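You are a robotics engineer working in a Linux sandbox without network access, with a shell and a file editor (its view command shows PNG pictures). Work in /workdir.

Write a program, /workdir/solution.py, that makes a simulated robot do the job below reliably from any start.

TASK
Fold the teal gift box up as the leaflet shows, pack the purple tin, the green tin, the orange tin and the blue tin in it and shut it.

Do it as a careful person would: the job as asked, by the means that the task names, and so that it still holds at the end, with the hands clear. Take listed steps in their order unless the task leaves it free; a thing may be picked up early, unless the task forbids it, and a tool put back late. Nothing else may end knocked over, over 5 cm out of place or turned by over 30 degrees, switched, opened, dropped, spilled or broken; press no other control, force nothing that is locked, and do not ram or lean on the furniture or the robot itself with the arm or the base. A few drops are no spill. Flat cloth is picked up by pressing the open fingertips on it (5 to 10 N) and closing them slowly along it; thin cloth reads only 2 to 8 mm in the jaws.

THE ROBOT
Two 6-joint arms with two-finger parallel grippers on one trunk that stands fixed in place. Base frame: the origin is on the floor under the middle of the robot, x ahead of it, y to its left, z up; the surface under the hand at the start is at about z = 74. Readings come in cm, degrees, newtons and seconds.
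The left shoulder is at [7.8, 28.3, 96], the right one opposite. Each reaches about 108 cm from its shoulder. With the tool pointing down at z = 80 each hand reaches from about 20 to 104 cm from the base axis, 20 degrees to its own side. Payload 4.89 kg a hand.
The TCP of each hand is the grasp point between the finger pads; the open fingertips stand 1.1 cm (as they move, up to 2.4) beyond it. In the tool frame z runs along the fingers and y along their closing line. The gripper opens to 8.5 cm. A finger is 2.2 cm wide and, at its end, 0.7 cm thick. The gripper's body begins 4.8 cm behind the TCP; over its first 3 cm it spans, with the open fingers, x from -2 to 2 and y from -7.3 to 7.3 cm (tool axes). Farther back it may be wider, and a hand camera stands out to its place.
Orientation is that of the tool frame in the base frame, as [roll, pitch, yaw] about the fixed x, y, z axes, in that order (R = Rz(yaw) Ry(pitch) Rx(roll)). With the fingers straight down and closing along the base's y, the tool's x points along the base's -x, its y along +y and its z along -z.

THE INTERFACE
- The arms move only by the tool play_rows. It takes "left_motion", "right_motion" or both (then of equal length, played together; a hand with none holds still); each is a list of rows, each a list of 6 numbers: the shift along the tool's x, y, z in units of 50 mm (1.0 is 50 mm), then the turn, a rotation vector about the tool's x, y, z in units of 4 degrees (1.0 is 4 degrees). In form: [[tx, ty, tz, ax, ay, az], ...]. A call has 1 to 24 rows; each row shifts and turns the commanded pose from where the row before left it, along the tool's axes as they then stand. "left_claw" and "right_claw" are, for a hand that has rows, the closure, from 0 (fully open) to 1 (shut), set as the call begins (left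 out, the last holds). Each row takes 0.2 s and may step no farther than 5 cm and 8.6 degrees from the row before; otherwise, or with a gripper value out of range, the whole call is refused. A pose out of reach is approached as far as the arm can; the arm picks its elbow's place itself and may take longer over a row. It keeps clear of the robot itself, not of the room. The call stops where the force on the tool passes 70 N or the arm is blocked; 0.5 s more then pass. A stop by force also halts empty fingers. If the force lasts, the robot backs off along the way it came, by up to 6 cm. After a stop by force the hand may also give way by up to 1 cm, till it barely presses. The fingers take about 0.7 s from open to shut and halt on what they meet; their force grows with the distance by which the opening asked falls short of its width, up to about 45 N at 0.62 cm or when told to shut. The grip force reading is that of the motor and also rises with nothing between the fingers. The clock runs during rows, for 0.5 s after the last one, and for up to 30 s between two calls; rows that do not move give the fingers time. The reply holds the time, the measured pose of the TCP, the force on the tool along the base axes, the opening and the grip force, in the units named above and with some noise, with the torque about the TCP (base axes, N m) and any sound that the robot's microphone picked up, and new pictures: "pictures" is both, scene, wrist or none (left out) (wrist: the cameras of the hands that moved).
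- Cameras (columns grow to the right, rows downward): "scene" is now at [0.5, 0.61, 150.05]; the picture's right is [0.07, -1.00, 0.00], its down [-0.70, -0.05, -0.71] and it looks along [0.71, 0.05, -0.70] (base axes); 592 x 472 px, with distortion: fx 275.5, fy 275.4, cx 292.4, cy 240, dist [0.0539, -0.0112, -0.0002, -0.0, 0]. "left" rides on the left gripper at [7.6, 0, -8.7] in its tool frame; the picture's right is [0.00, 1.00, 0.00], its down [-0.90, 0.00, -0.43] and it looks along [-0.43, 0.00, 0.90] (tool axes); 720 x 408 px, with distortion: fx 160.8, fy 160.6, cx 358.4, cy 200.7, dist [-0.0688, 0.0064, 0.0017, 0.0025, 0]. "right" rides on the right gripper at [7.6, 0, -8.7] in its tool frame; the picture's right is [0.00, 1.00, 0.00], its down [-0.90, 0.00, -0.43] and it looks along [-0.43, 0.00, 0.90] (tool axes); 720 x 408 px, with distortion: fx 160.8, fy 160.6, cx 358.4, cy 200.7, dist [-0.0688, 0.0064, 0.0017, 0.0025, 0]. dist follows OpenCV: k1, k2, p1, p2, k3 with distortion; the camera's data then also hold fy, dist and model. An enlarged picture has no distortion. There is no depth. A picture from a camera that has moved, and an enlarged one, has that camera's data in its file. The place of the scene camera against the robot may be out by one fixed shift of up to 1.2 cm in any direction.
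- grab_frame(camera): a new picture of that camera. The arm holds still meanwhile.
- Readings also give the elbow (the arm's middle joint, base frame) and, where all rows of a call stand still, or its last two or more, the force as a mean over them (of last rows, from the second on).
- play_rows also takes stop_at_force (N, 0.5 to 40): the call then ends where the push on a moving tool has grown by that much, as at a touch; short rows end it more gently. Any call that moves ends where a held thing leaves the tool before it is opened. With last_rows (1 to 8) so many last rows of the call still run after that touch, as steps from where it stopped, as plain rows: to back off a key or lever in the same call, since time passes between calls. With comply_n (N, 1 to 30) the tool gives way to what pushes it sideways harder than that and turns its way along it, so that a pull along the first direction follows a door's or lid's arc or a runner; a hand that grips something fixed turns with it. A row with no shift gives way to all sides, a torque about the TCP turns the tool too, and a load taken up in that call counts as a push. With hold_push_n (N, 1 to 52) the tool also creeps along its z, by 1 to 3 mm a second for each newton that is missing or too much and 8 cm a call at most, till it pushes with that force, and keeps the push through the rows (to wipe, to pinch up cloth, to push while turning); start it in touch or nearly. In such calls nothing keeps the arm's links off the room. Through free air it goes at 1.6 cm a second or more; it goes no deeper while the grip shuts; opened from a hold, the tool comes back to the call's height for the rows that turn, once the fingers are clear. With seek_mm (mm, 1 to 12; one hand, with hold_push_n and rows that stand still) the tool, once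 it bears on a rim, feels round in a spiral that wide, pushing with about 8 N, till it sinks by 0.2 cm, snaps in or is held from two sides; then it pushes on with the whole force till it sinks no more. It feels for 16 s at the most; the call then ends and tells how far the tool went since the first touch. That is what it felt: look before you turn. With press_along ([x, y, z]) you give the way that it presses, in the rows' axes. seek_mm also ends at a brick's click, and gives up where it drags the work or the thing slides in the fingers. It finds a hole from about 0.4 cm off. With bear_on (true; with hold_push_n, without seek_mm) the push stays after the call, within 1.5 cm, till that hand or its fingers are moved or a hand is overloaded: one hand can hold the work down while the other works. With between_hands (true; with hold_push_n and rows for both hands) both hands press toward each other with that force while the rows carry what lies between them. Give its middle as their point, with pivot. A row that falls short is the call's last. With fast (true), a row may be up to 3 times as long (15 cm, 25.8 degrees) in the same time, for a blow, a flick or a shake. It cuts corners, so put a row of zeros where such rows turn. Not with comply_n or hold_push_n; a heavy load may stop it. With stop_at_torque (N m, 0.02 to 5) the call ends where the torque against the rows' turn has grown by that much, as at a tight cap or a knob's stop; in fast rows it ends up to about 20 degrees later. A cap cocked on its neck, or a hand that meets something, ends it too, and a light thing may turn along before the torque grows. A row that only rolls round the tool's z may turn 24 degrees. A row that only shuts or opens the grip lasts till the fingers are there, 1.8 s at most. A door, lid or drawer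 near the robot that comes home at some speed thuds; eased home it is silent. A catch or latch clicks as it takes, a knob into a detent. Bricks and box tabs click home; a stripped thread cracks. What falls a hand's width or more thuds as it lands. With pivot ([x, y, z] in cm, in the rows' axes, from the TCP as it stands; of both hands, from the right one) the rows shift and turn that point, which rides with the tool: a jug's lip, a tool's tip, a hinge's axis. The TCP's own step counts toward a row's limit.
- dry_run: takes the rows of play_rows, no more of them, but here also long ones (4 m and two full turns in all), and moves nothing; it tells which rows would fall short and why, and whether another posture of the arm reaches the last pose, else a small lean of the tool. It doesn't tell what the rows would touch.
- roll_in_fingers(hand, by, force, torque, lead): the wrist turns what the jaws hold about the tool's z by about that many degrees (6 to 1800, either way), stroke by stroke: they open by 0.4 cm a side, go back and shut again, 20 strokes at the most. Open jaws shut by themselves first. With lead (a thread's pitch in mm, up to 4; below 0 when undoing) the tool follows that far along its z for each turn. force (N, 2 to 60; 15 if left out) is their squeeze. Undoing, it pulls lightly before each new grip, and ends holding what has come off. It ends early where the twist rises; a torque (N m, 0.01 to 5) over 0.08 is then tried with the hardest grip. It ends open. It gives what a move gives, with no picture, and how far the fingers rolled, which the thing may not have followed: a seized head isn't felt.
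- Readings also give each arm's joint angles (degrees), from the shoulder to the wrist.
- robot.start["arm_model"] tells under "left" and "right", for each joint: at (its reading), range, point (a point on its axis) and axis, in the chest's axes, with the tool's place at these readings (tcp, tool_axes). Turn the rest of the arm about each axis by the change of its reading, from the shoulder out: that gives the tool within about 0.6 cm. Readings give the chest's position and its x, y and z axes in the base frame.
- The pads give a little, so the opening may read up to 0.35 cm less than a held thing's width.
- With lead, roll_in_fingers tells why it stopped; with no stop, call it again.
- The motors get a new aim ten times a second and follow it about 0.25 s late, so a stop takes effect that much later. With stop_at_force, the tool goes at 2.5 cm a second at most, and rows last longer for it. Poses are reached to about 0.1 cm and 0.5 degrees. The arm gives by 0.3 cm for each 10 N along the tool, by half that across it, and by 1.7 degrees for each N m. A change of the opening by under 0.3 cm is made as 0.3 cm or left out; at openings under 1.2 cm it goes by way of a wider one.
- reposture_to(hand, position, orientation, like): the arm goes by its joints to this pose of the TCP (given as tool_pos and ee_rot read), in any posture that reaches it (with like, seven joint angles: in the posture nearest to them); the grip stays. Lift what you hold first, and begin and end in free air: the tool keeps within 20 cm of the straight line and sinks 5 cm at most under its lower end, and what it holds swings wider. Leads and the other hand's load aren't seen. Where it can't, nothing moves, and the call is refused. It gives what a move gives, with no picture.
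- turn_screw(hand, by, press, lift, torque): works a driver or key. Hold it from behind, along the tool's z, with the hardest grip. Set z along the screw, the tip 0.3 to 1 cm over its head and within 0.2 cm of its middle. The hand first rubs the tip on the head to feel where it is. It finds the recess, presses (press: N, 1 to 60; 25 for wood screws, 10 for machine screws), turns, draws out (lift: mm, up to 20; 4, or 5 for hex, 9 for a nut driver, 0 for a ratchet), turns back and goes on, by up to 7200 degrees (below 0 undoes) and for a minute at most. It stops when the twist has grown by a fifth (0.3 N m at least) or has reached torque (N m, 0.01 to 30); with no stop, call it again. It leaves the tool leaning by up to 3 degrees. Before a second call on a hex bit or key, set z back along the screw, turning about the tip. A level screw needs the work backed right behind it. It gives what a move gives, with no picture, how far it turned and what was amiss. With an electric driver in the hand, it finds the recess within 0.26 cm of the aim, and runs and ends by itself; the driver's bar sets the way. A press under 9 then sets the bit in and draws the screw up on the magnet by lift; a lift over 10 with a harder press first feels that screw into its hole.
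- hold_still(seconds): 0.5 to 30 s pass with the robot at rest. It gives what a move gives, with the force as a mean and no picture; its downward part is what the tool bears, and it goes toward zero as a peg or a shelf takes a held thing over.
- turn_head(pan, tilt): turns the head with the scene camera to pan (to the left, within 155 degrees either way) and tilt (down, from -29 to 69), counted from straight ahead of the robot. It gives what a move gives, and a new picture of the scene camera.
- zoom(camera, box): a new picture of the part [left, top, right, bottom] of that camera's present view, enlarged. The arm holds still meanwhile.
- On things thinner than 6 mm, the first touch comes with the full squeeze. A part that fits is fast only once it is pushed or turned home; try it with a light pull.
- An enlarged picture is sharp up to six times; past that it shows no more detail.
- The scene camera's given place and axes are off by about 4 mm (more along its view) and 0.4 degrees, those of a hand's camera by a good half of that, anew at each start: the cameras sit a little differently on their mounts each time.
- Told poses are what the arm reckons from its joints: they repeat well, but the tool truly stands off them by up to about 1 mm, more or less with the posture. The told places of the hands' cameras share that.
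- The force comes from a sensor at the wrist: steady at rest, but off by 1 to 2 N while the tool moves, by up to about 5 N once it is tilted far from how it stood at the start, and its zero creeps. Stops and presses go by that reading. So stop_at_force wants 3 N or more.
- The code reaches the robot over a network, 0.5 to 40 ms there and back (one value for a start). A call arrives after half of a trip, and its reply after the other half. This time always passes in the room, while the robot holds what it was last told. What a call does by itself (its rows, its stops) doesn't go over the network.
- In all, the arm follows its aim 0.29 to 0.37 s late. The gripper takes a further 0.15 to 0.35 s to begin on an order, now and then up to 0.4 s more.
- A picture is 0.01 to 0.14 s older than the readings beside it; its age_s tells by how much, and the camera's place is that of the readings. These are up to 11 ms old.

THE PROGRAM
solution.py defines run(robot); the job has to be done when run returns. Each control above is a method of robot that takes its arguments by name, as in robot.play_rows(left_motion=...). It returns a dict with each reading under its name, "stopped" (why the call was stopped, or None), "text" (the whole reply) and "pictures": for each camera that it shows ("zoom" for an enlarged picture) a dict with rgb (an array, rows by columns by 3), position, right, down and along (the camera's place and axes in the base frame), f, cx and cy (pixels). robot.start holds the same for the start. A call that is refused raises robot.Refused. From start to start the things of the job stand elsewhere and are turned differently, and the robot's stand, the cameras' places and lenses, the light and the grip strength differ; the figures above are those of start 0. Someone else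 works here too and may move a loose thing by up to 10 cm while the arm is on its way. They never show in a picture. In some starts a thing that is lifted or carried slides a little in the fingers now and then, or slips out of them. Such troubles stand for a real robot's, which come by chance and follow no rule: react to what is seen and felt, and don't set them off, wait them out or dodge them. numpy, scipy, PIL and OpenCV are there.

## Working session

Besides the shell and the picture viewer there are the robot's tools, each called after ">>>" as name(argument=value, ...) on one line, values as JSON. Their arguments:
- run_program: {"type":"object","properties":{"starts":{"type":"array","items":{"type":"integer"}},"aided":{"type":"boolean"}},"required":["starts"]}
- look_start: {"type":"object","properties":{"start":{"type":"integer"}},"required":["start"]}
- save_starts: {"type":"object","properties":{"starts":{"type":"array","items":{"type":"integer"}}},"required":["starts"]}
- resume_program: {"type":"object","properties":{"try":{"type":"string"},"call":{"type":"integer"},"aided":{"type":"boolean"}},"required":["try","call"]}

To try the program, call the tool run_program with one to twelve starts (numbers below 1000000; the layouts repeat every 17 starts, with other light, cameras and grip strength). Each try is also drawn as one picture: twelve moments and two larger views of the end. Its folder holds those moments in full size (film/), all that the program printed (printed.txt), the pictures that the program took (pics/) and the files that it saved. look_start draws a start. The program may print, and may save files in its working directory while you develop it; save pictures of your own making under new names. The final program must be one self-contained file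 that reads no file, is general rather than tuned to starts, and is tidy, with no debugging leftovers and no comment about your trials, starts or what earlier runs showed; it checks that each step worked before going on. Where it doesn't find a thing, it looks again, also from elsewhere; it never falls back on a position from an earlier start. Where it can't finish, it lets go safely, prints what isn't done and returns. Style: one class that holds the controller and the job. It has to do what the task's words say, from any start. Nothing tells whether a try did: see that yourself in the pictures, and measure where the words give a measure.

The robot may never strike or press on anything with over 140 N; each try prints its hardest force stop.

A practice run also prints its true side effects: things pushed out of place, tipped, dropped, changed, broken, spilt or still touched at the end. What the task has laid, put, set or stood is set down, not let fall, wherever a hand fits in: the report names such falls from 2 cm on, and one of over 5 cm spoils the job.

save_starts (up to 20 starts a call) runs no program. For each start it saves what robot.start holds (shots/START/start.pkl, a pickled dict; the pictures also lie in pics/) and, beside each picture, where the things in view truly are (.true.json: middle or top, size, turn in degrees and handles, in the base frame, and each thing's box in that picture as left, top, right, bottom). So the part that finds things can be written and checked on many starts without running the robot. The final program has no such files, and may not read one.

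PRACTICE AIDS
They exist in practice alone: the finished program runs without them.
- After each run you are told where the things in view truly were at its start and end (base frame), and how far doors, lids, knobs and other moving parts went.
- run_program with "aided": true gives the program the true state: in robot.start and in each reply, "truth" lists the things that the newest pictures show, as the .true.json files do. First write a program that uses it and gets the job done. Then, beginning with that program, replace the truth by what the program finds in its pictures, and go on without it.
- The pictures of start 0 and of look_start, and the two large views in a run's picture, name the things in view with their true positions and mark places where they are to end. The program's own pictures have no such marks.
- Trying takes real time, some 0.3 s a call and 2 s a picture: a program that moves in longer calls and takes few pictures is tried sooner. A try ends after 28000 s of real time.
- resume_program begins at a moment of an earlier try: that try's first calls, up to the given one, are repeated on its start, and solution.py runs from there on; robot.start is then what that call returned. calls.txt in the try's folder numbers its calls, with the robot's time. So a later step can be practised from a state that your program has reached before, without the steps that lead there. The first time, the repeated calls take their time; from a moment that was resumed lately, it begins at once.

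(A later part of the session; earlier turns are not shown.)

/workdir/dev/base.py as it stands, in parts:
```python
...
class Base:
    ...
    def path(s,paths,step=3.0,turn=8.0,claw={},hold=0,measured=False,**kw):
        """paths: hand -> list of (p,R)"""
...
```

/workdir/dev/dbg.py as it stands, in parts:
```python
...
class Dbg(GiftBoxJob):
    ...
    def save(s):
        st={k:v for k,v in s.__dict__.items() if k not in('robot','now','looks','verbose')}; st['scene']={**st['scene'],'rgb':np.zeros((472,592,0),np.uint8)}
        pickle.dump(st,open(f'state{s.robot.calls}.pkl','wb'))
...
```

View /workdir/pics/a.png

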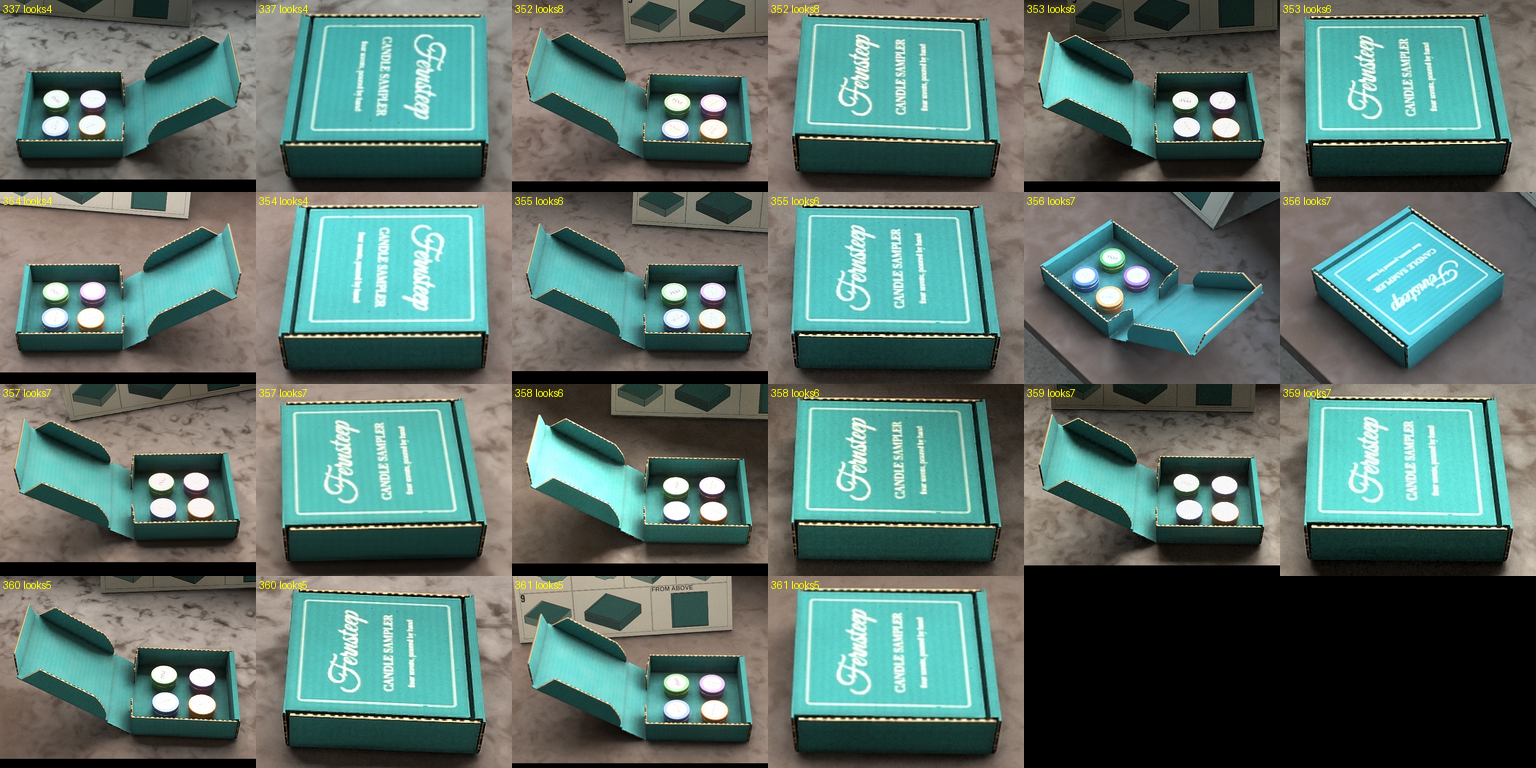

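```bash
cd /workdir/dev; sed -n 1,230p p3.py
```

```text
    # ---------------------------------------------------------------- tins

    def close_up(self, camera, middle, half):
        """An enlarged picture of a square of the table."""
        corners = plane_grid(middle, half, self.table, half).reshape(-1, 3)
        if camera == 'scene':
            return self.zoom(camera, self.scene, corners, self.scene_fix)
        return self.zoom(camera, self.picture(self.robot.grab_frame(camera=camera)), corners)

    def in_tray(self, point):
        return (abs(self.to_box(point)[:2]) < 8.5).all()

    def room(self, point):
        """How far a point lies inside the tray's sides and front."""
        x, y, _ = self.to_box(point)
        return min(7.95 - abs(x), 7.85 + y)

    def look_in_tray(self):
        """Find the packed tins anew, and see that they are clear of the walls. Gives the places of any others."""
        grid = self.to_base((0, 0, 0)) + plane_grid((0, 0), 7.5, CARD + TIN_HEIGHT, 0.1) @ self.box_axes().T
        places = [top - TIN_HEIGHT * UP for top in find_tops(self.look(), grid)]
        for colour in sorted(self.packed):
            places.sort(key=lambda place: np.linalg.norm(place - self.tins[colour]))
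            if places and np.linalg.norm(places[0] - self.tins[colour]) < 2.5 and self.room(places[0]) > 3.25:
                self.tins[colour] = places.pop(0)
            else:
                self.packed.remove(colour)
        return places

    def look_for_tin(self, colour):
        """Find a tin roughly: where it last stood, else all over the table, at last with the hands' cameras."""
        def untried(place):
            return all(np.linalg.norm(place - other) > 6 for other in self.not_at[colour])

        inward, last = self.edge[0], self.tins.get(colour)
        along = np.cross(UP, inward)
        middle = self.to_base((0, 8, 0))
        middle += inward * (21 - self.depth(middle))
        looks = [('scene', last, 14)] if last is not None else []
        looks += [('scene', middle + along * side, 25) for side in (36, -36, 0)]
        looks += [('left' if side > 0 else 'right', middle + along * side, 21) for side in (12, -12, 35, -35)]
        best, best_score = (last, 0.3) if last is not None and untried(last) else (None, 0.15)
        for camera, spot, half in looks:
            if best_score > 0.45 or camera != 'scene' and best is not None:
                break
            if camera != 'scene':
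                self.travel(camera, (spot - 2 * inward + 22 * UP, tool_axes(leaning(-inward, 25), -inward)), 20)
            place, score = find_tin(self.close_up(camera, spot, half), colour, self.table, spot, half)
            if camera != 'scene':
                self.park(camera)
            if score > best_score and 0 < self.depth(place) < 55 and stretch(hand_for(place), place) < 112:
                if score > 0.45 or untried(place):
                    best, best_score = place, score
        if best is None:
            raise RuntimeError(f"the {colour} tin isn't seen")
        self.tins[colour] = best
        return best

    def examine_tin(self, hand, colour):
        """Look closely at a tin from two sides. Gives the way that its label faces, or None if it isn't there."""
        near = np.array([*self.tins[colour][:2], self.table])
        side = level(heading_of(SHOULDERS[hand] - near))
        axes = tool_axes(leaning(side, PACKING_LEAN), side)
        hover = near + side * max(5, stretch(hand, near) - EASY_REACH) + 16 * UP
        views = []
        for by in (-7, 7):
            self.travel(hand, (self.drawn_in(hover + by * axes[:, 1]), axes), 16, opening=7)
            views.append(self.close_up(hand, near, 11))
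        middle, face, score = fit_tin(views, colour, near)
        if score < 0.9:
            self.not_at[colour].append(near)
            return None
        above = middle[2] - self.table - CARD * self.in_tray(middle) - TIN_HEIGHT / 2
        stands_flat = above < (1.4 if abs(face[2]) > cos(25) else 0.4)
        if stands_flat:
            sight = np.mean([view['position'] for view in views], axis=0) - middle
            middle, face = middle - sight * above / sight[2], UP * np.sign(face[2])
        self.tins[colour] = middle - UP * TIN_HEIGHT / 2
        return face

    def choose_grip(self, hand, colour, place, grips):
        """The lean and axes of the best of some grips (camera's side, lean, merit): in reach and clear of things."""
        rim = [TIN_RADIUS * level(heading) + TIN_HEIGHT * UP for heading in range(0, 360, 30)]
        things = np.concatenate([self.outline()] + [other + rim for key, other in self.tins.items() if key != colour])

        def rating(grip):
            side, lean, merit = grip
            axes = tool_axes(leaning(side, lean), side)
            gap = 2.5
            for *part, radius in HAND_SHAPE:
                offsets = things - on_tin(place, axes) - axes @ part
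                offsets[:, 2] = np.minimum(offsets[:, 2], 0)
                gap = min(gap, np.linalg.norm(offsets, axis=1).min() - radius)
            too_far = max(stretch(hand, place - HAND_LENGTH * axes[:, 2]) - EASY_REACH, 0)
            return merit + gap + 8 * min(gap - 0.2, 0) - 3 * too_far

        side, lean, _ = max(grips, key=rating)
        return lean, tool_axes(leaning(side, lean), side)

    def holds_tin(self, hand):
        return self.opening[hand] < 4.2 and -0.35 < self.now[f'{hand}_width'] - 2 * TIN_RADIUS < 0.12

    def grip_tin(self, hand, place, axes):
        """Grip a tin across its middle and raise it a little. False if it isn't caught."""
        pads = [place + axes @ (x * PAD_HALF_WIDTH, y * (3 + PAD_THICKNESS), 0) for x in (-1, 1) for y in (-1, 1)]
        if self.in_tray(place) and min(map(self.room, pads)) < 0:
            return False
        opening = 6 if self.in_tray(place) else 7
        grip = on_tin(place, axes)
        wide = grip - axes[:, 2] * (finger_reach(4.1) - finger_reach(opening))
        self.travel(hand, (wide + 5 * UP, axes), 16, opening=opening)
        if not self.go(hand, (wide, axes), stop_at_force=12) and self.tip(hand)[2] > wide[2] + 0.8:
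            return False
        self.go(hand, (grip, axes), opening=4.1, rest=4)
        self.carried[hand] = place
        if self.holds_tin(hand) and self.shift(hand, 1.5 * UP, carrying=True) and self.holds_tin(hand):
            return True
        self.shift(hand, 0, opening=opening, rest=3)
        return False

    def draw_from_walls(self, hand, place):
        """Drag a tin toward the middle of the tray under a fingertip, into view and clear of the walls."""
        spot = self.to_box(place)
        outward = turned(UP * self.random.normal(0, 10 * self.misses)) @ unit(spot * (1, 1, 0))
        limit = 6.5 if spot[2] < 1 else 9
        x, y, _ = np.clip(spot + 1.3 * outward, -limit, limit)
        self.travel(hand, self.finger((x, y, 7.5)), 9, opening=0)
        self.touch_down(hand, 6)
        self.shift(hand, self.box_axes() @ (-3.3 * outward - 0.2 * UP), step=0.4, stop_at_force=15)

    def pick_tin(self, colour):
        """Pick a tin up. Gives the hand and the lean that stands the tin most upright, or None if it fails."""
        hand = hand_for(self.tins[colour])
        face = self.examine_tin(hand, colour)
        if face is not None:
            place = self.tins[colour]
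            sides, tilt = sides_toward(hand, place), np.degrees(np.arccos(face[2]))
            if 0 < tilt < 180:
                side = level(heading_of(face))
                if side @ (SHOULDERS[hand] - place) < 0:
                    side, tilt = -side, -tilt
                sides = [(side, 0)]
            wanted = np.clip(PACKING_LEAN + tilt, -MOST_LEAN, MOST_LEAN)
            grips = [(side, lean, merit - abs(lean - wanted) / 8 + self.random.normal(0, 2 * max(self.misses - 1, 0)))
                     for side, merit in sides for lean in (-MOST_LEAN, -15, 0, PACKING_LEAN, MOST_LEAN)]
            lean, axes = self.choose_grip(hand, colour, place, grips)
            self.misses += 1
            if self.grip_tin(hand, place, axes):
                self.misses = 0
                return hand, np.clip(lean - tilt, -MOST_LEAN, MOST_LEAN)
        if self.in_tray(self.tins[colour]):
            self.draw_from_walls(hand, self.tins[colour])
        self.park(hand)
        return None

    def set_tin_down(self, hand, place, axes, leeway=3.0):
        """Lower a held tin until it stands, and let go. False if it is lost, or stands higher than it may."""
        grip = on_tin(place, axes)
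        if not (self.go(hand, (grip + (leeway + 1) * UP, axes), carrying=True, rest=1) and self.holds_tin(hand)):
            return False
        if not (self.touch_down(hand, leeway + 2, carrying=True) and self.holds_tin(hand)):
            return False
        if self.tip(hand)[2] > grip[2] + leeway:
            return False
        self.shift(hand, 0, opening=5.6, rest=4)
        self.shift(hand, 6 * UP, step=2)
        return True

    def in_the_way(self, point):
        """Whether a tin there would hinder sliding the blank to its working place, or folding it."""
        way = self.way_to_go()
        return (blank_clearance(self.pose + way, point) < 6.3
                or min(blank_clearance(self.pose + share * way, point) for share in np.arange(0.2, 1, 0.1)) < 3.5)

    def free_spots(self, hand, colour):
        """Places on the table, out of the way, where a hand can stand a tin; the best come first."""
        goal = self.pose + self.way_to_go()
        spots = [np.array([*goal[:2], self.table]) + self.edge[0] * x + level(goal[2]) * y
                 for x in range(-6, 15, 2) for y in range(-44, 58, 2)]
        spots = [spot for spot in spots if stretch(hand, spot) < EASY_REACH - 3
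                 and all(np.linalg.norm(spot - other) > 8.5 for key, other in self.tins.items() if key != colour)
                 and blank_clearance(self.pose, spot) > 6 and blank_clearance(goal, spot) > 7.5
                 and not self.in_the_way(spot)]
        middle = np.array([*goal[:2], self.table]) + 7 * level(goal[2])
        return sorted(spots, key=lambda spot: np.linalg.norm(spot - self.tins[colour])
                      + 2 * abs((spot - middle) @ level(goal[2])))

    def clear_height(self, *ends):
        """How high the fingertips must go for a held tin to pass over the box between two points."""
        outline = self.outline()
        gaps = np.linalg.norm((outline[:, None] - np.linspace(*ends, 30))[..., :2], axis=-1).min(axis=1)
        return max([TIN_HEIGHT, *(outline[gaps < 9, 2] - self.table)]) + HEADROOM

    def set_aside(self, colour, hand, lean):
        """Stand a held tin on a free spot."""
        spots = self.free_spots(hand, colour)
        while spots and self.holds_tin(hand):
            spot = spots[0]
            grips = [(side, lean, merit) for side, merit in sides_toward(hand, spot)]
            axes = self.choose_grip(hand, colour, spot, grips)[1]
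            height = self.clear_height(self.tip(hand), spot)
            if (self.travel(hand, (on_tin(spot, axes) + 4 * UP, axes), height, carrying=True)
                    and self.set_tin_down(hand, spot, axes)):
                self.tins[colour] = spot
                break
            spots = [other for other in spots if np.linalg.norm(other - spot) > 10]
        else:
            if self.holds_tin(hand):
                raise RuntimeError(f'there is no room for the {colour} tin')
        self.park(hand)

    def clear_the_way(self):
        """Set aside the tins that stand too near the blank's path or its working place. Gives their colours."""
        hindering = [colour for colour in TIN_HUES if self.in_the_way(self.look_for_tin(colour))]
        for colour in hindering:
            held = self.pick_tin(colour)
            if held:
                self.set_aside(colour, *held)
        return hindering

    # ---------------------------------------------------------------- sliding the blank

    def way_to_go(self):
        """From the box's pose to the one at which both hands reach all of it: along the table's edge."""
        inward, offset = self.edge
        y = -7.0 * self.mirror
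        goal = [(offset + WORK_DEPTH - inward[1] * y) / inward[0], y, heading_of(self.mirror * np.cross(UP, inward))]
        way = goal - self.pose
        return np.array([*way[:2], wrap(way[2])])
```

View /workdir/runs/138_start352/film.png

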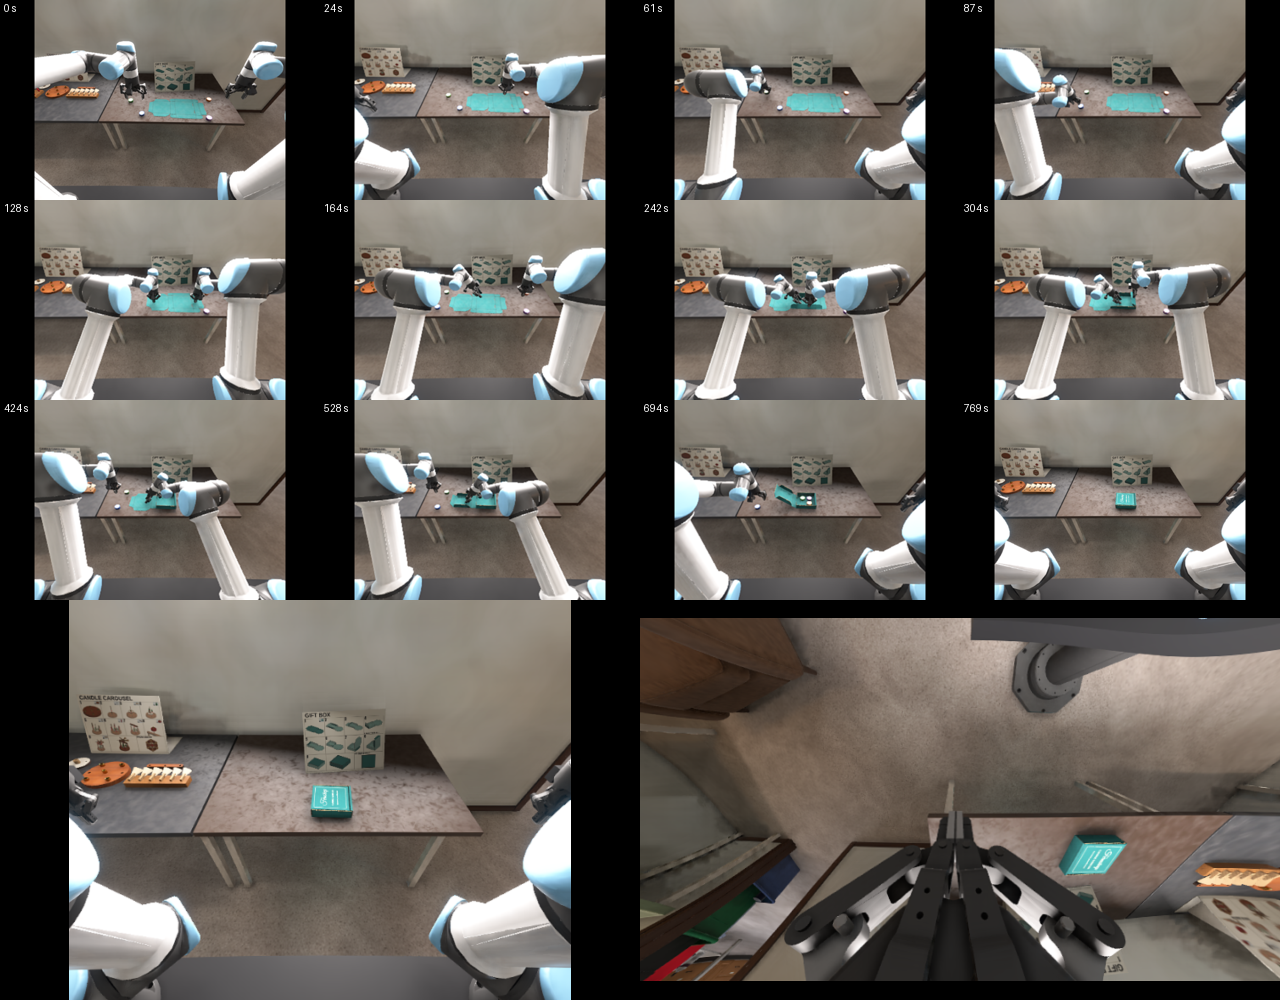

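```bash
cd /workdir; ls runs/138_start352/pics | tr '\n' ' '; cat runs/138_start352/pics/$(ls runs/138_start352/pics | grep json | tail -1) | head -c 900
```

```text
000_left.json 000_left.png 000_right.json 000_right.png 000_scene.json 000_scene.png 002_scene.json 002_scene.png 003_zoom.json 003_zoom.png 010_right.json 010_right.png 012_right.json 012_right.png 016_right.json 016_right.png 020_zoom.json 020_zoom.png 021_scene.json 021_scene.png 022_zoom.json 022_zoom.png 023_zoom.json 023_zoom.png 024_zoom.json 024_zoom.png 025_zoom.json 025_zoom.png 026_zoom.json 026_zoom.png 027_zoom.json 027_zoom.png 029_left.json 029_left.png 030_zoom.json 030_zoom.png 033_left.json 033_left.png 034_zoom.json 034_zoom.png 050_left.json 050_left.png 051_zoom.json 051_zoom.png 054_left.json 054_left.png 055_zoom.json 055_zoom.png 064_zoom.json 064_zoom.png 065_zoom.json 065_zoom.png 066_zoom.json 066_zoom.png 067_zoom.json 067_zoom.png 068_zoom.json 068_zoom.png 071_left.json 071_left.png 072_zoom.json 072_zoom.png 074_left.json 074_left.png 075_zoom.json 075_zoom.png 090_zoom.json 090_zoom.png 091_zoom.json 091_zoom.png 092_zoom.json 092_zoom.png 093_zoom.json 093_zoom.png 094_zoom.json 094_zoom.png 102_zoom.json 102_zoom.png 103_zoom.json 103_zoom.png 104_zoom.json 104_zoom.png 105_zoom.json 105_zoom.png 106_zoom.json 106_zoom.png 107_zoom.json 107_zoom.png 115_zoom.json 115_zoom.png 116_zoom.json 116_zoom.png 117_zoom.json 117_zoom.png 118_zoom.json 118_zoom.png 119_zoom.json 119_zoom.png 120_zoom.json 120_zoom.png 126_zoom.json 126_zoom.png 144_zoom.json 144_zoom.png 163_zoom.json 163_zoom.png 170_zoom.json 170_zoom.png 177_zoom.json 177_zoom.png 220_zoom.json 220_zoom.png 228_zoom.json 228_zoom.png 234_zoom.json 234_zoom.png 241_zoom.json 241_zoom.png 249_zoom.json 249_zoom.png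 264_zoom.json 264_zoom.png 280_zoom.json 280_zoom.png 292_zoom.json 292_zoom.png 300_zoom.json 300_zoom.png 311_zoom.json 311_zoom.png 314_zoom.json 314_zoom.png 315_zoom.json 315_zoom.png 317_right.json 317_right.png 318_zoom.json 318_zoom.png 320_right.json 320_right.png 321_zoom.json 321_zoom.png 333_zoom.json 333_zoom.png 334_zoom.json 334_zoom.png 336_left.json 336_left.png 337_zoom.json 337_zoom.png 339_left.json 339_left.png 340_zoom.json 340_zoom.png 353_zoom.json 353_zoom.png 354_zoom.json 354_zoom.png 356_right.json 356_right.png 357_zoom.json 357_zoom.png 359_right.json 359_right.png 360_zoom.json 360_zoom.png 368_zoom.json 368_zoom.png 369_zoom.json 369_zoom.png 371_right.json 371_right.png 372_zoom.json 372_zoom.png 374_right.json 374_right.png 375_zoom.json 375_zoom.png 386_zoom.json 386_zoom.png 387_zoom.json 387_zoom.png 390_left.json 390_left.png 391_zoom.json 391_zoom.png 393_left.json 393_left.png 394_zoom.json 394_zoom.png 406_zoom.json 406_zoom.png 407_zoom.json 407_zoom.png 412_zoom.json 412_zoom.png 423_zoom.json 423_zoom.png {"position": [0.46, -0.01, 149.96], "right": [-0.0006, -1.0, 0.0], "down": [-0.708, 0.0004, -0.7062], "along": [0.7062, -0.0004, -0.708], "f": 1300.8, "cx": 354.0, "cy": 357.5, "age_s": 0.029}
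```

```bash
cd /workdir; cat > dev/looks.py <<'E'
import sys, glob, os, json, numpy as np
from PIL import Image, ImageDraw
rows=[]
for pre in sys.argv[1:]:
  for run in sorted(glob.glob(f'/workdir/runs/{pre}*')):
    fs=sorted(glob.glob(run+'/pics/*.png'))
    zs=[fs[k+1] for k,f in enumerate(fs[:-1]) if f.endswith(('left.png','right.png')) and fs[k+1].endswith('zoom.png') and int(os.path.basename(f)[:3])>20]
    rows.append((run[-3:],zs[::2]))
S=120
n=max(len(z) for _,z in rows)
half=(len(rows)+1)//2
W=Image.new('RGB',(2*(S*n+10),S*half))
for r,(name,zs) in enumerate(rows):
    for k,f in enumerate(zs):
        im=Image.open(f).convert('RGB'); w,h=im.size; s=min(w,h)*0.36
        im=im.crop((w/2-s,h/2-s,w/2+s,h/2+s)).resize((S-2,S-2),Image.LANCZOS)
        ImageDraw.Draw(im).text((2,2),name+' #'+os.path.basename(f)[:3],fill=(255,255,0))
        W.paste(im,((r//half)*(S*n+10)+k*S,(r%half)*S))
W.save('/workdir/pics/b.png'); print(W.size)
E
python3 dev/looks.py 137_ 138_
```

```text
(1940, 1320)
```

View /workdir/pics/b.png

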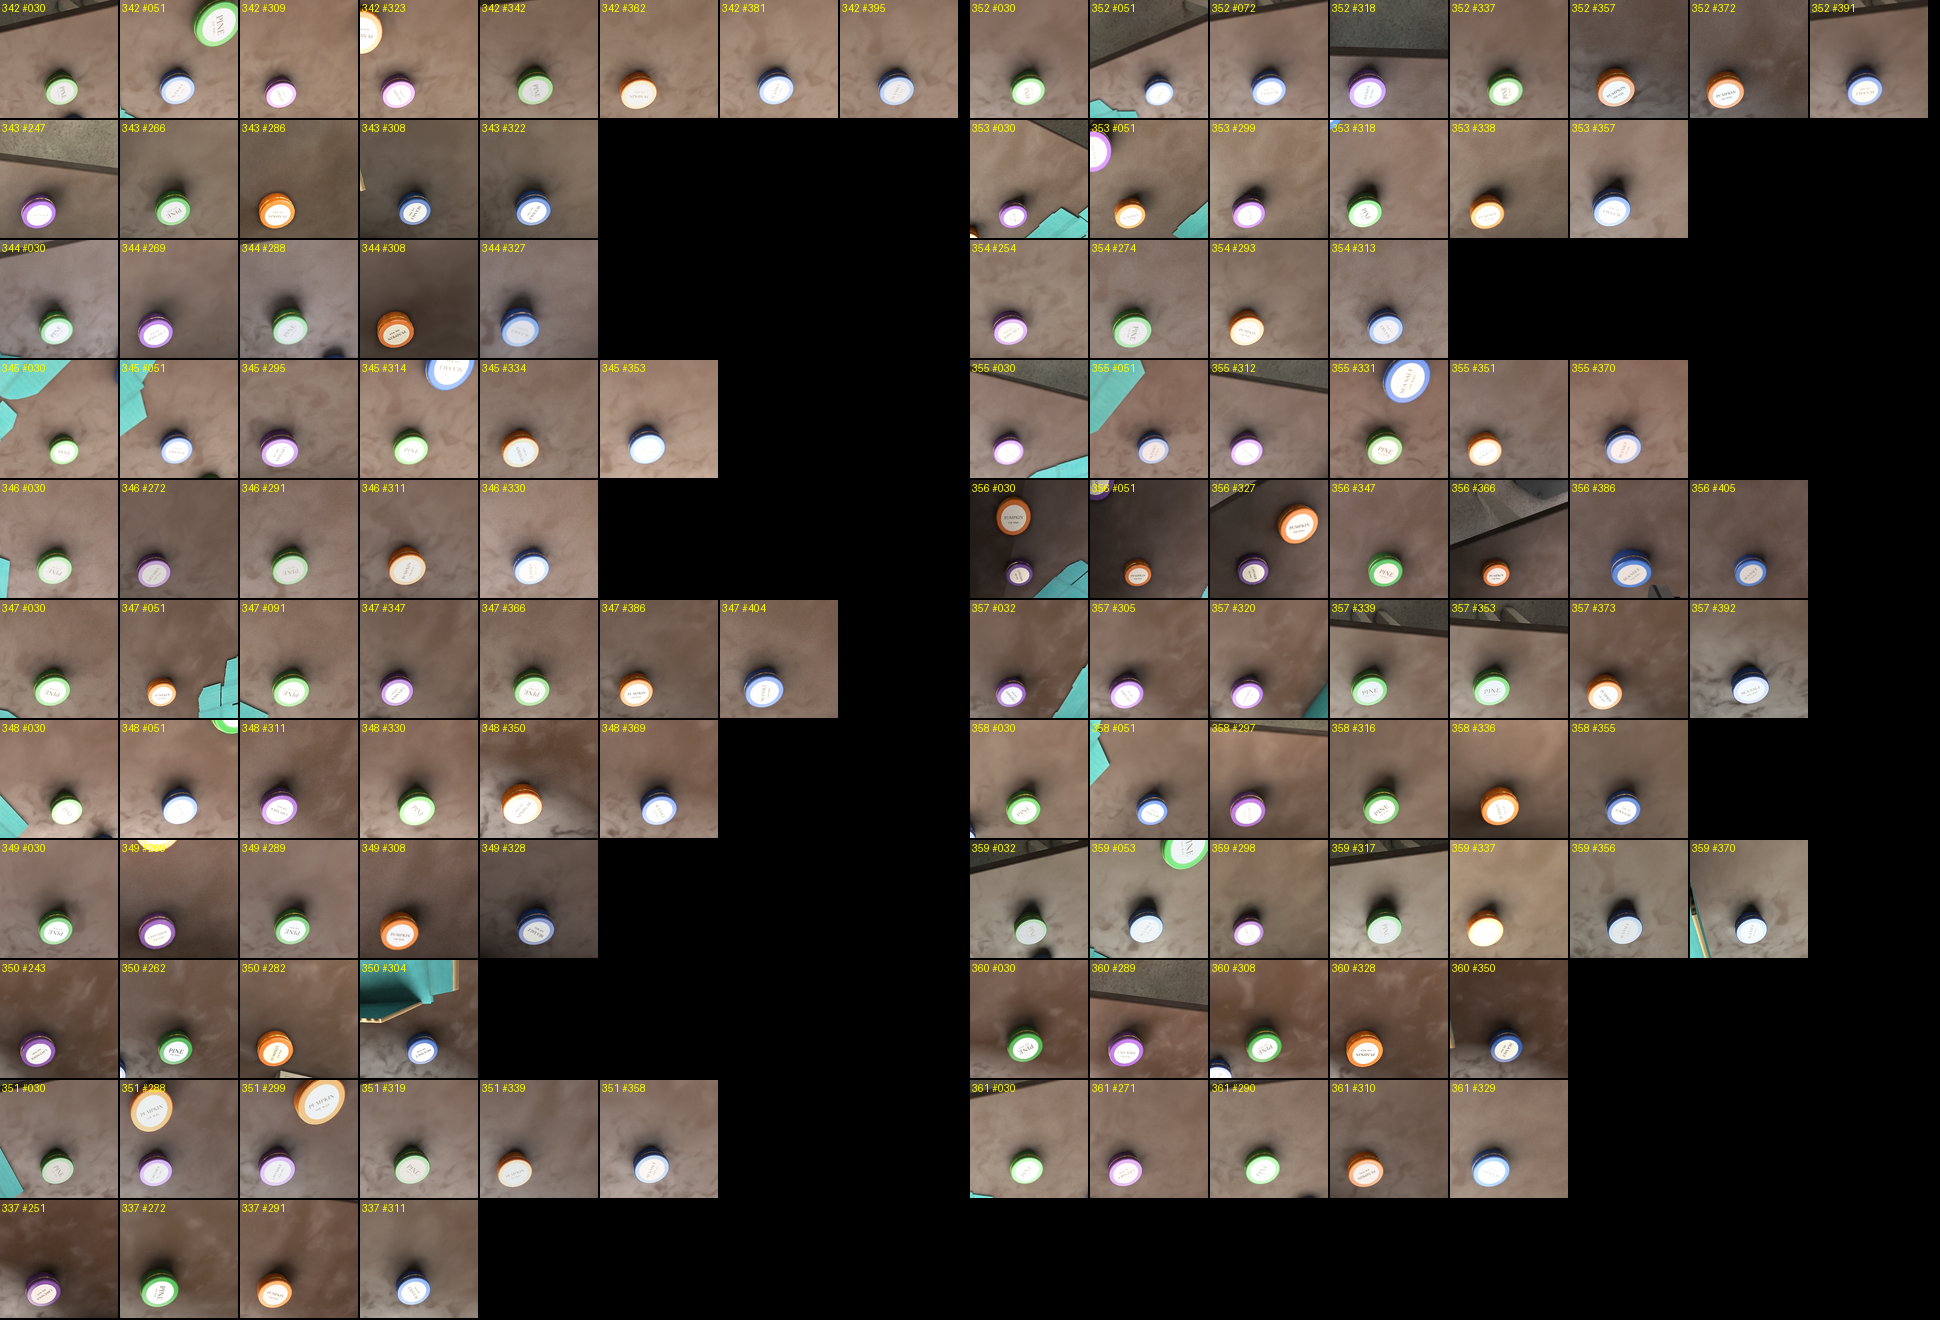

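```bash
cd /workdir; cat dev/probe.py; cat dev/probe2.py; sed -n '265,300p' runs/137_start342/calls.txt | tr '\n' ';'; echo; wc -l runs/137_start342/calls.txt; python3 - <<'E'
import glob
for run in sorted(glob.glob('runs/137_*')+glob.glob('runs/138_*')):
    L=[l.split() for l in open(run+'/calls.txt')]
    s=''.join({'play_rows':'p','zoom':'z','grab_frame':'g','hold_still':'h','turn_head':'t'}.get(l[3],'?') for l in L)
    i=s.find('gz',200)
    print(run[-3:],i+1,s[i:])
E
```

```text
import numpy as np
from scipy.spatial.transform import Rotation as R
np.set_printoptions(precision=2, suppress=True)
def run(robot):
    s=robot.start
    r=robot.grab_frame(camera='scene')
    T={t['name'].replace('teal gift box ',''):t for t in r['truth']}
    b=T['teal gift box']; yaw=np.radians(b['yaw']); c=np.array([*b['centre'][:2],74.0])
    A=np.array([[np.cos(yaw),-np.sin(yaw),0],[np.sin(yaw),np.cos(yaw),0],[0,0,1]])
    print('box',b['centre'],b['yaw'],{k:round(t['now']) for k,t in T.items() if 'now' in t and abs(t['now'])>1})
    for h in('left','right'):
        ax=R.from_euler('xyz',s[h+'_ee_rot'],degrees=True).as_matrix(); w=s[h+'_width']
        tip=np.array(s[h+'_tool_pos'])+ax[:,2]*np.interp(w,[0,2.1,4.2,6.4,8.5],[2.36,2.38,2.19,1.77,1.1])
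        print(h,(tip-c)@A,'along',ax[:,2]@A,'F',np.array(s[h+'_ft_force'])@A,'w',w)
import numpy as np
from scipy.spatial.transform import Rotation as R
np.set_printoptions(precision=2, suppress=True)
def run(robot):
    for s in (robot.start, robot.hold_still(seconds=1)):
        r=robot.grab_frame(camera='scene')
        T={t['name'].replace('teal gift box ',''):t for t in r['truth']}
        b=T['teal gift box']; yaw=np.radians(b['yaw']); c=np.array([*b['centre'][:2],74.0])
        A=np.array([[np.cos(yaw),-np.sin(yaw),0],[np.sin(yaw),np.cos(yaw),0],[0,0,1]])
        print({k:round(t['now']) for k,t in T.items() if 'wall' in k})
        h='left'
        ax=R.from_euler('xyz',s[h+'_ee_rot'],degrees=True).as_matrix(); w=s[h+'_width']
        tip=np.array(s[h+'_tool_pos'])+ax[:,2]*2.36
        print(h,(tip-c)@A,'F',np.array(s[h+'_ft_force'])@A)
265 575.5 s grab_frame;266 575.5 s zoom;267 578.0 s play_rows;268 578.1 s grab_frame;269 578.1 s zoom;270 581.8 s play_rows;271 584.5 s play_rows;272 586.6 s play_rows;273 588.1 s play_rows;274 593.0 s play_rows;275 593.1 s zoom;276 593.2 s zoom;277 597.0 s play_rows;278 597.0 s grab_frame;279 597.0 s zoom;280 599.6 s play_rows;281 599.6 s grab_frame;282 599.6 s zoom;283 603.5 s play_rows;284 606.2 s play_rows;285 608.5 s play_rows;286 609.4 s play_rows;287 613.1 s play_rows;288 614.2 s play_rows;289 617.9 s play_rows;290 619.6 s play_rows;291 620.9 s play_rows;292 625.4 s play_rows;293 625.4 s zoom;294 625.6 s zoom;295 630.0 s play_rows;296 630.1 s grab_frame;297 630.1 s zoom;298 632.6 s play_rows;299 632.7 s grab_frame;300 632.7 s zoom;
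379 runs/137_start342/calls.txt
342 265 gzpgzpppppzzpgzpgzppppppppppzzpgzpgzpppppppppppzzpgzpgzppppppppppzzpgzpgzppppppzzpgzpgzpppppppppppzzpppzppppppppphz
343 207 gzpgzppppppppppzzpgzpgzpppppppppppzzpgzpgzppppppppppzzzzzpgzpgzpppppzzpgzpgzpppppppppppzzpppzppppppppphz
344 227 gzpgzppppppppppzzpgzpgzpppppppppppzzpgzpgzppppppppppzzpgzpgzpppppppppppzzpppzppppppppphz
345 252 gzpgzppppppppppzzpgzpgzpppppppppppzzpgzpgzppppppppppzzpgzpgzpppppppppppzzpppzppppppppphz
346 230 gzpgzppppppppppzzpgzpgzpppppppppppzzpgzpgzppppppppppzzpgzpgzpppppppppppzzpppzppppppppphz
347 301 gzpgzppppppppppzzpgzpgzpppppppppppzzpgzpgzppppppppppzzpgzpgzpppppppppppzzpppzppppppppphz
348 267 gzpgzppppppppppzzpgzpgzpppppppppppzzpgzpgzppppppppppzzpgzpgzpppppppppppzzpppzppppppppphz
349 228 gzpgzpppppppppppzzpgzpgzppppppppppzzpgzpgzpppppppppppzzpgzpgzppppppppppzzpppzppppppppphz
350 204 gzpgzppppppppppzzpgzpgzpppppppppppzzpgzpgzppppppppppzzzzzpgzpgzpppppppppppzzpppzppppppppphz
351 245 gzpgzpppzzpgzpgzppppppppppzzpgzpgzpppppppppppzzpgzpgzppppppppppzzpgzpgzpppppppppppzzpppzppppppppphz
337 212 gzpgzpppppppppppzzpgzpgzppppppppppzzpgzpgzpppppppppppzzpgzpgzppppppppppzzpppzppppppppphz
352 274 gzpgzppppppppppzzpgzpgzpppppppppppzzpgzpgzppppppzzpgzpgzppppppppppzzpgzpgzpppppppppppzzpppzppppppppphz
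353 255 gzpgzppppppppppzzpgzpgzpppppppppppzzpgzpgzppppppppppzzpgzpgzpppppppppppzzpppzppppppppphz
354 214 gzpgzpppppppppppzzpgzpgzppppppppppzzpgzpgzpppppppppppzzpgzpgzppppppppppzzpppzppppppppphz
355 267 gzpgzppppppppppzzpgzpgzpppppppppppzzpgzpgzppppppppppzzpgzpgzpppppppppppzzpppzppppppppphz
356 282 gzpgzpppppppppppzzpgzpgzppppppppppzzpgzpgzpppppppppppzzpgzpgzppppppppppzzpgzpgzppppppppppzzpppzpppppppppphz
357 261 gzpgzppppppzzpgzpgzppppppppppzzpgzpgzppppppzzpgzpgzpppppppppppzzpgzpgzppppppppppzzpgzpgzpppppppppppzzpppzppppppppphz
358 254 gzpgzppppppppppzzpgzpgzpppppppppppzzpgzpgzppppppppppzzpgzpgzpppppppppppzzpppzppppppppphz
359 255 gzpgzppppppppppzzpgzpgzpppppppppppzzpgzpgzppppppppppzzpgzpgzpppppzzpgzpgzppppppppppzzpppzppppppppphz
360 246 gzpgzppppppppppzzpgzpgzpppppppppppzzpgzpgzppppppppppzzzzzpgzpgzpppppppppppzzpppzppppppppphz
361 229 gzpgzppppppppppzzpgzpgzpppppppppppzzpgzpgzppppppppppzzpgzpgzpppppppppppzzpppzppppppppphz
```

```bash
cd /workdir; python3 - <<'E'
import glob,re
for run in sorted(glob.glob('runs/137_*')+glob.glob('runs/138_*')):
    L=[l.split() for l in open(run+'/calls.txt')]
    s=''.join({'play_rows':'p','zoom':'z','grab_frame':'g','hold_still':'h','turn_head':'t'}.get(l[3],'?') for l in L)
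    t=[float(l[1]) for l in L]
    for m in re.finditer(r'gzp+gz(p+)(?=z|gz)',s):
        a,b=m.span(1)
        if a>20: 
            d=[round(t[k]-t[k-1],1) for k in range(a,b)]
            if len(d)<10 or a<120: print(run[-3:],'calls',a+1,'-',b,d)
E
```

```text
342 calls 30 - 40 [3.9, 2.7, 2.3, 0.9, 2.3, 1.1, 5.0, 1.7, 1.3, 3.5, 3.7]
342 calls 46 - 55 [3.8, 2.8, 2.3, 0.9, 2.4, 1.1, 5.1, 1.7, 1.3, 4.3]
342 calls 270 - 274 [3.7, 2.7, 2.1, 1.5, 4.9]
342 calls 338 - 343 [3.7, 2.7, 2.1, 1.0, 1.1, 4.3]
343 calls 270 - 274 [3.9, 2.9, 1.7, 1.5, 4.8]
344 calls 30 - 39 [3.5, 2.7, 2.4, 0.8, 2.1, 1.1, 5.0, 1.6, 1.3, 3.4]
345 calls 30 - 40 [3.9, 2.7, 2.6, 0.9, 2.6, 1.1, 5.1, 1.7, 1.2, 4.3, 3.9]
345 calls 46 - 55 [3.8, 2.7, 2.8, 0.9, 2.3, 1.1, 5.0, 1.7, 1.2, 3.7]
346 calls 30 - 39 [4.2, 2.7, 2.4, 0.9, 2.7, 1.1, 5.0, 1.7, 1.2, 3.8]
347 calls 30 - 40 [3.7, 2.6, 2.2, 0.8, 2.0, 1.0, 5.2, 1.6, 1.3, 3.6, 3.6]
347 calls 46 - 55 [3.8, 2.6, 2.2, 0.8, 2.6, 1.0, 4.8, 1.6, 1.2, 3.8]
347 calls 78 - 87 [3.8, 2.6, 2.0, 0.8, 1.9, 1.0, 5.0, 1.6, 1.3, 3.6]
348 calls 30 - 40 [3.8, 2.7, 2.3, 0.9, 2.4, 1.1, 5.0, 1.7, 1.3, 3.7, 3.9]
348 calls 46 - 55 [3.8, 2.7, 2.3, 0.9, 2.0, 1.1, 5.2, 1.7, 1.3, 4.3]
349 calls 30 - 39 [3.8, 2.7, 2.1, 1.0, 2.0, 1.1, 5.2, 1.7, 1.3, 4.0]
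351 calls 30 - 39 [3.9, 2.7, 2.2, 0.8, 2.4, 1.0, 5.1, 1.6, 1.2, 3.7]
351 calls 250 - 252 [3.8, 2.7, 4.2]
352 calls 30 - 40 [3.8, 2.6, 2.3, 0.8, 2.2, 1.0, 5.1, 1.7, 1.2, 4.4, 4.1]
352 calls 46 - 51 [3.7, 2.6, 2.3, 0.8, 2.4, 3.8]
352 calls 63 - 72 [3.5, 2.7, 2.2, 0.8, 2.0, 1.0, 5.1, 1.7, 1.2, 3.6]
352 calls 316 - 321 [4.0, 2.6, 2.3, 0.8, 2.5, 4.0]
353 calls 30 - 40 [3.7, 2.7, 2.3, 0.9, 2.6, 1.1, 5.2, 1.6, 1.3, 3.8, 3.7]
353 calls 46 - 55 [3.8, 2.7, 2.3, 0.9, 2.2, 1.1, 5.1, 1.7, 1.3, 4.1]
355 calls 30 - 40 [3.7, 2.7, 2.0, 0.8, 2.0, 1.0, 5.1, 1.6, 1.2, 3.4, 3.9]
355 calls 46 - 55 [3.8, 2.6, 2.3, 0.9, 2.4, 1.0, 5.2, 1.6, 1.2, 4.0]
356 calls 30 - 40 [3.8, 2.7, 2.3, 0.8, 3.1, 1.0, 5.0, 1.7, 1.4, 3.6, 3.9]
356 calls 46 - 55 [3.9, 2.6, 2.1, 0.9, 2.8, 1.1, 5.0, 1.6, 1.3, 3.7]
357 calls 32 - 41 [3.7, 2.7, 2.4, 1.6, 2.5, 1.0, 4.4, 1.6, 1.2, 3.8]
357 calls 266 - 271 [3.8, 2.7, 2.4, 0.9, 1.9, 4.2]
357 calls 298 - 303 [3.7, 2.7, 2.2, 0.8, 1.7, 2.6]
358 calls 30 - 40 [3.7, 2.6, 2.4, 0.8, 1.9, 1.0, 5.1, 1.6, 1.2, 3.8, 4.1]
358 calls 46 - 55 [3.8, 2.6, 2.2, 1.6, 2.3, 1.0, 4.5, 1.6, 1.2, 4.4]
359 calls 32 - 42 [3.7, 2.7, 2.3, 0.9, 2.2, 1.1, 5.2, 1.8, 1.3, 3.5, 3.7]
359 calls 48 - 57 [3.8, 2.7, 2.3, 0.9, 2.4, 1.1, 5.2, 1.7, 1.3, 4.3]
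359 calls 315 - 319 [4.3, 2.6, 2.3, 1.6, 4.7]
360 calls 30 - 39 [3.8, 2.6, 2.1, 0.8, 2.2, 1.0, 5.2, 1.6, 1.3, 4.2]
361 calls 30 - 39 [3.9, 2.6, 2.1, 0.9, 2.2, 1.1, 5.1, 1.7, 1.3, 3.5]
```

```bash
cd /workdir; cat > solution.py <<'E'
def run(robot):
    s = robot.start
    print('stopped:', s['stopped'])
    for h in ('left', 'right'):
        print(h, s[h + '_tool_pos'], 'width', s[h + '_width'])
    robot.hold_still(seconds=1)
    r = robot.grab_frame(camera='scene')
    print([(t['name'], t['centre']) for t in r.get('truth', []) if 'tin' in t['name']])
E
```

```text
(no output)
```

>>> resume_program(try="138_start352", call=50, aided=true)

```text
start 352: the program ran to its end; ended at 88 s after 2 calls; force stops 0; side effects: none; picture: runs/139_start352/film.png
truly, at the start (base frame, cm): teal gift box middle [76.9, -22.6, 74.1], turned -2.0 degrees; purple tin middle [64.6, -40.5, 75.1], turned 178.0 degrees; teal gift box inside top [76.9, -22.4, 74.3], turned -2.0 degrees; green tin middle [85.1, 28.3, 75.1], turned -171.0 degrees; orange tin middle [88.0, -47.3, 75.1], turned 124.0 degrees; blue tin middle [68.3, 15.5, 75.1], turned -41.0 degrees; teal gift box left front ear middle [66.3, -33.3, 74.1], turned to -0.0 degrees (shut 90.0, open 0.0); teal gift box inner wall middle [76.5, -38.3, 74.1], turned to 0.0 degrees (shut 90.0, open 0.0); teal gift box wall top middle [76.5, -35.9, 74.1], turned to -0.0 degrees (shut 90.0, open 0.0); teal gift box left lid wing middle [68.2, -0.9, 74.1], turned to 0.0 degrees (shut 90.0, open 0.0); teal gift box front wall middle [76.6, -33.4, 74.1], turned to -0.0 degrees (shut 90.0, open 0.0); teal gift box left side middle [66.6, -22.3, 74.1], turned to 0.0 degrees (shut 90.0, open 0.0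); teal gift box lid flap middle [77.9, 8.4, 74.1], turned to 0.0 degrees (shut 90.0, open 0.0); teal gift box lid middle [77.6, -1.5, 74.1], turned to 0.0 degrees (shut 90.0, open 0.0); teal gift box left back ear middle [67.0, -11.5, 74.1], turned to 0.0 degrees (shut 90.0, open 0.0); teal gift box right front ear middle [86.9, -33.9, 74.1], turned to -0.0 degrees (shut 90.0, open 0.0)
truly, at the end (base frame, cm): teal gift box middle [76.9, -22.6, 74.1], turned -2.0 degrees; purple tin middle [64.6, -40.5, 75.1], turned 178.0 degrees; teal gift box inside top [76.9, -22.4, 74.3], turned -2.0 degrees; green tin middle [89.7, 30.9, 75.1], turned -170.0 degrees; orange tin middle [88.0, -47.3, 75.1], turned 124.0 degrees; blue tin middle [70.4, 32.1, 75.1], turned -91.0 degrees; teal gift box lid flap middle [77.9, 8.4, 74.1], turned to 0.0 degrees (shut 90.0, open 0.0); teal gift box left lid wing middle [68.2, -0.9, 74.2], turned to 0.0 degrees (shut 90.0, open 0.0); teal gift box lid middle [77.6, -1.5, 74.2], turned to -0.0 degrees (shut 90.0, open 0.0); vane middle [94.8, 65.2, 76.8], turned 0.0 degrees; teal gift box right lid wing middle [86.9, -1.5, 74.2], turned to 0.0 degrees (shut 90.0, open 0.0); vane middle [94.8, 70.0, 76.8], turned 0.0 degrees
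truly, parts that move: teal gift box left front ear turns from 90 (shut) to 0 (open) degrees: -0 at the start, -0 to -0 on the way, 0 at the end; teal gift box inner wall turns from 90 (shut) to 0 (open) degrees: 0 at the start, 0 to 0 on the way, -0 at the end; teal gift box wall top turns from 90 (shut) to 0 (open) degrees: -0 at the start, -0 to -0 on the way, -0 at the end; teal gift box left lid wing turns from 90 (shut) to 0 (open) degrees: 0 at the start, 0 to 0 on the way, 0 at the end; teal gift box front wall turns from 90 (shut) to 0 (open) degrees: -0 at the start, -0 to -0 on the way, 0 at the end; teal gift box left side turns from 90 (shut) to 0 (open) degrees: 0 at the start, 0 to 0 on the way, 0 at the end; teal gift box lid flap turns from 90 (shut) to 0 (open) degrees: 0 at the start, 0 to 0 on the way, 0 at the end; teal gift box lid turns from 90 (shut) to 0 (open) degrees: 0 at the start, 0 to 0 on the way, -0 at the end
stopped: stopped in row 10 (left hand): the held thing left the tool; the commanded pose is now the measured one
left [69.35, 35.09, 80.76] width 4.12
right [42.08, -58.05, 104.47] width 0.0
[('purple tin', [64.6, -40.5, 75.1]), ('green tin', [89.7, 30.9, 75.1]), ('orange tin', [88.0, -47.3, 75.1]), ('blue tin', [70.4, 32.1, 75.1])]
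```

>>> resume_program(try="138_start352", call=320, aided=true)

```text
start 352: the program ran to its end; ended at 665 s after 2 calls; force stops 1, the hardest at 70 N; side effects: wj tin blue on the floor; wj tin blue was dropped, not set down; wj tin green was dropped, not set down; green tin was let fall 8 cm into its place; picture: runs/140_start352/film.png
truly, at the start (base frame, cm): teal gift box middle [76.9, -22.6, 74.1], turned -2.0 degrees; purple tin middle [64.6, -40.5, 75.1], turned 178.0 degrees; teal gift box inside top [76.9, -22.4, 74.3], turned -2.0 degrees; green tin middle [85.1, 28.3, 75.1], turned -171.0 degrees; orange tin middle [88.0, -47.3, 75.1], turned 124.0 degrees; blue tin middle [68.3, 15.5, 75.1], turned -41.0 degrees; teal gift box left front ear middle [66.3, -33.3, 74.1], turned to -0.0 degrees (shut 90.0, open 0.0); teal gift box inner wall middle [76.5, -38.3, 74.1], turned to 0.0 degrees (shut 90.0, open 0.0); teal gift box wall top middle [76.5, -35.9, 74.1], turned to -0.0 degrees (shut 90.0, open 0.0); teal gift box left lid wing middle [68.2, -0.9, 74.1], turned to 0.0 degrees (shut 90.0, open 0.0); teal gift box front wall middle [76.6, -33.4, 74.1], turned to -0.0 degrees (shut 90.0, open 0.0); teal gift box left side middle [66.6, -22.3, 74.1], turned to 0.0 degrees (shut 90.0, open 0.0); teal gift box lid flap middle [77.9, 8.4, 74.1], turned to 0.0 degrees (shut 90.0, open 0.0); teal gift box lid middle [77.6, -1.5, 74.1], turned to 0.0 degrees (shut 90.0, open 0.0); teal gift box left back ear middle [67.0, -11.5, 74.1], turned to 0.0 degrees (shut 90.0, open 0.0); teal gift box right front ear middle [86.9, -33.9, 74.1], turned to -0.0 degrees (shut 90.0, open 0.0)
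truly, at the end (base frame, cm): teal gift box middle [81.1, -8.8, 74.2], turned -6.0 degrees; purple tin middle [64.6, -40.5, 75.1], turned 178.0 degrees; teal gift box inside top [81.1, -8.7, 74.3], turned -6.0 degrees; green tin middle [80.1, 3.8, 75.4], turned -130.0 degrees; orange tin middle [88.0, -47.3, 75.1], turned 124.0 degrees; blue tin middle [40.9, 58.0, 1.1], turned 16.0 degrees; teal gift box right front ear middle [86.4, -17.9, 76.9], turned to 86.6 degrees (shut 90.0, open 0.0); teal gift box wall top middle [79.8, -22.1, 74.2], turned to -0.0 degrees (shut 90.0, open 0.0); teal gift box front wall middle [80.1, -19.6, 74.2], turned to -0.0 degrees (shut 90.0, open 0.0); teal gift box inner wall middle [79.6, -24.5, 74.2], turned to 0.1 degrees (shut 90.0, open 0.0); teal gift box right side middle [89.8, -9.7, 76.2], turned to 75.1 degrees (shut 90.0, open 0.0); teal gift box left front ear middle [74.4, -16.6, 76.8], turned to 89.5 degrees (shut 90.0, open 0.0); teal gift box left side middle [72.6, -8.0, 76.3], turned to 78.9 degrees (shut 90.0, open 0.0); teal gift box right back ear middle [90.9, 1.0, 76.2], turned to -0.6 degrees (shut 90.0, open 0.0); teal gift box back wall middle [82.2, 1.9, 74.1], turned to -0.0 degrees (shut 90.0, open 0.0); teal gift box left back ear middle [73.5, 2.7, 76.2], turned to -3.2 degrees (shut 90.0, open 0.0)
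truly, parts that move: teal gift box left front ear turns from 90 (shut) to 0 (open) degrees: -0 at the start, -17.1 to 156.2 on the way, 89.5 at the end; teal gift box inner wall turns from 90 (shut) to 0 (open) degrees: 0 at the start, 0 to 12.9 on the way, 0.1 at the end; teal gift box wall top turns from 90 (shut) to 0 (open) degrees: -0 at the start, -0.1 to 13.8 on the way, -0 at the end; teal gift box left lid wing turns from 90 (shut) to 0 (open) degrees: 0 at the start, 0 to 0.4 on the way, 0.4 at the end; teal gift box front wall turns from 90 (shut) to 0 (open) degrees: -0 at the start, -0.1 to 8.8 on the way, -0 at the end; teal gift box left side turns from 90 (shut) to 0 (open) degrees: 0 at the start, 0 to 142 on the way, 78.9 at the end; teal gift box lid flap turns from 90 (shut) to 0 (open) degrees: 0 at the start, 0 to 0.3 on the way, 0.2 at the end; teal gift box lid turns from 90 (shut) to 0 (open) degrees: 0 at the start, -0.6 to 0.2 on the way, 0 at the end
stopped: None
left [41.19, 66.84, 108.47] width 5.57
right [87.31, -22.06, 79.43] width 4.12
[('purple tin', [64.6, -40.5, 75.1]), ('green tin', [80.1, 3.8, 75.4]), ('orange tin', [88.0, -47.3, 75.1]), ('blue tin', [40.9, 58.0, 1.1])]
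```

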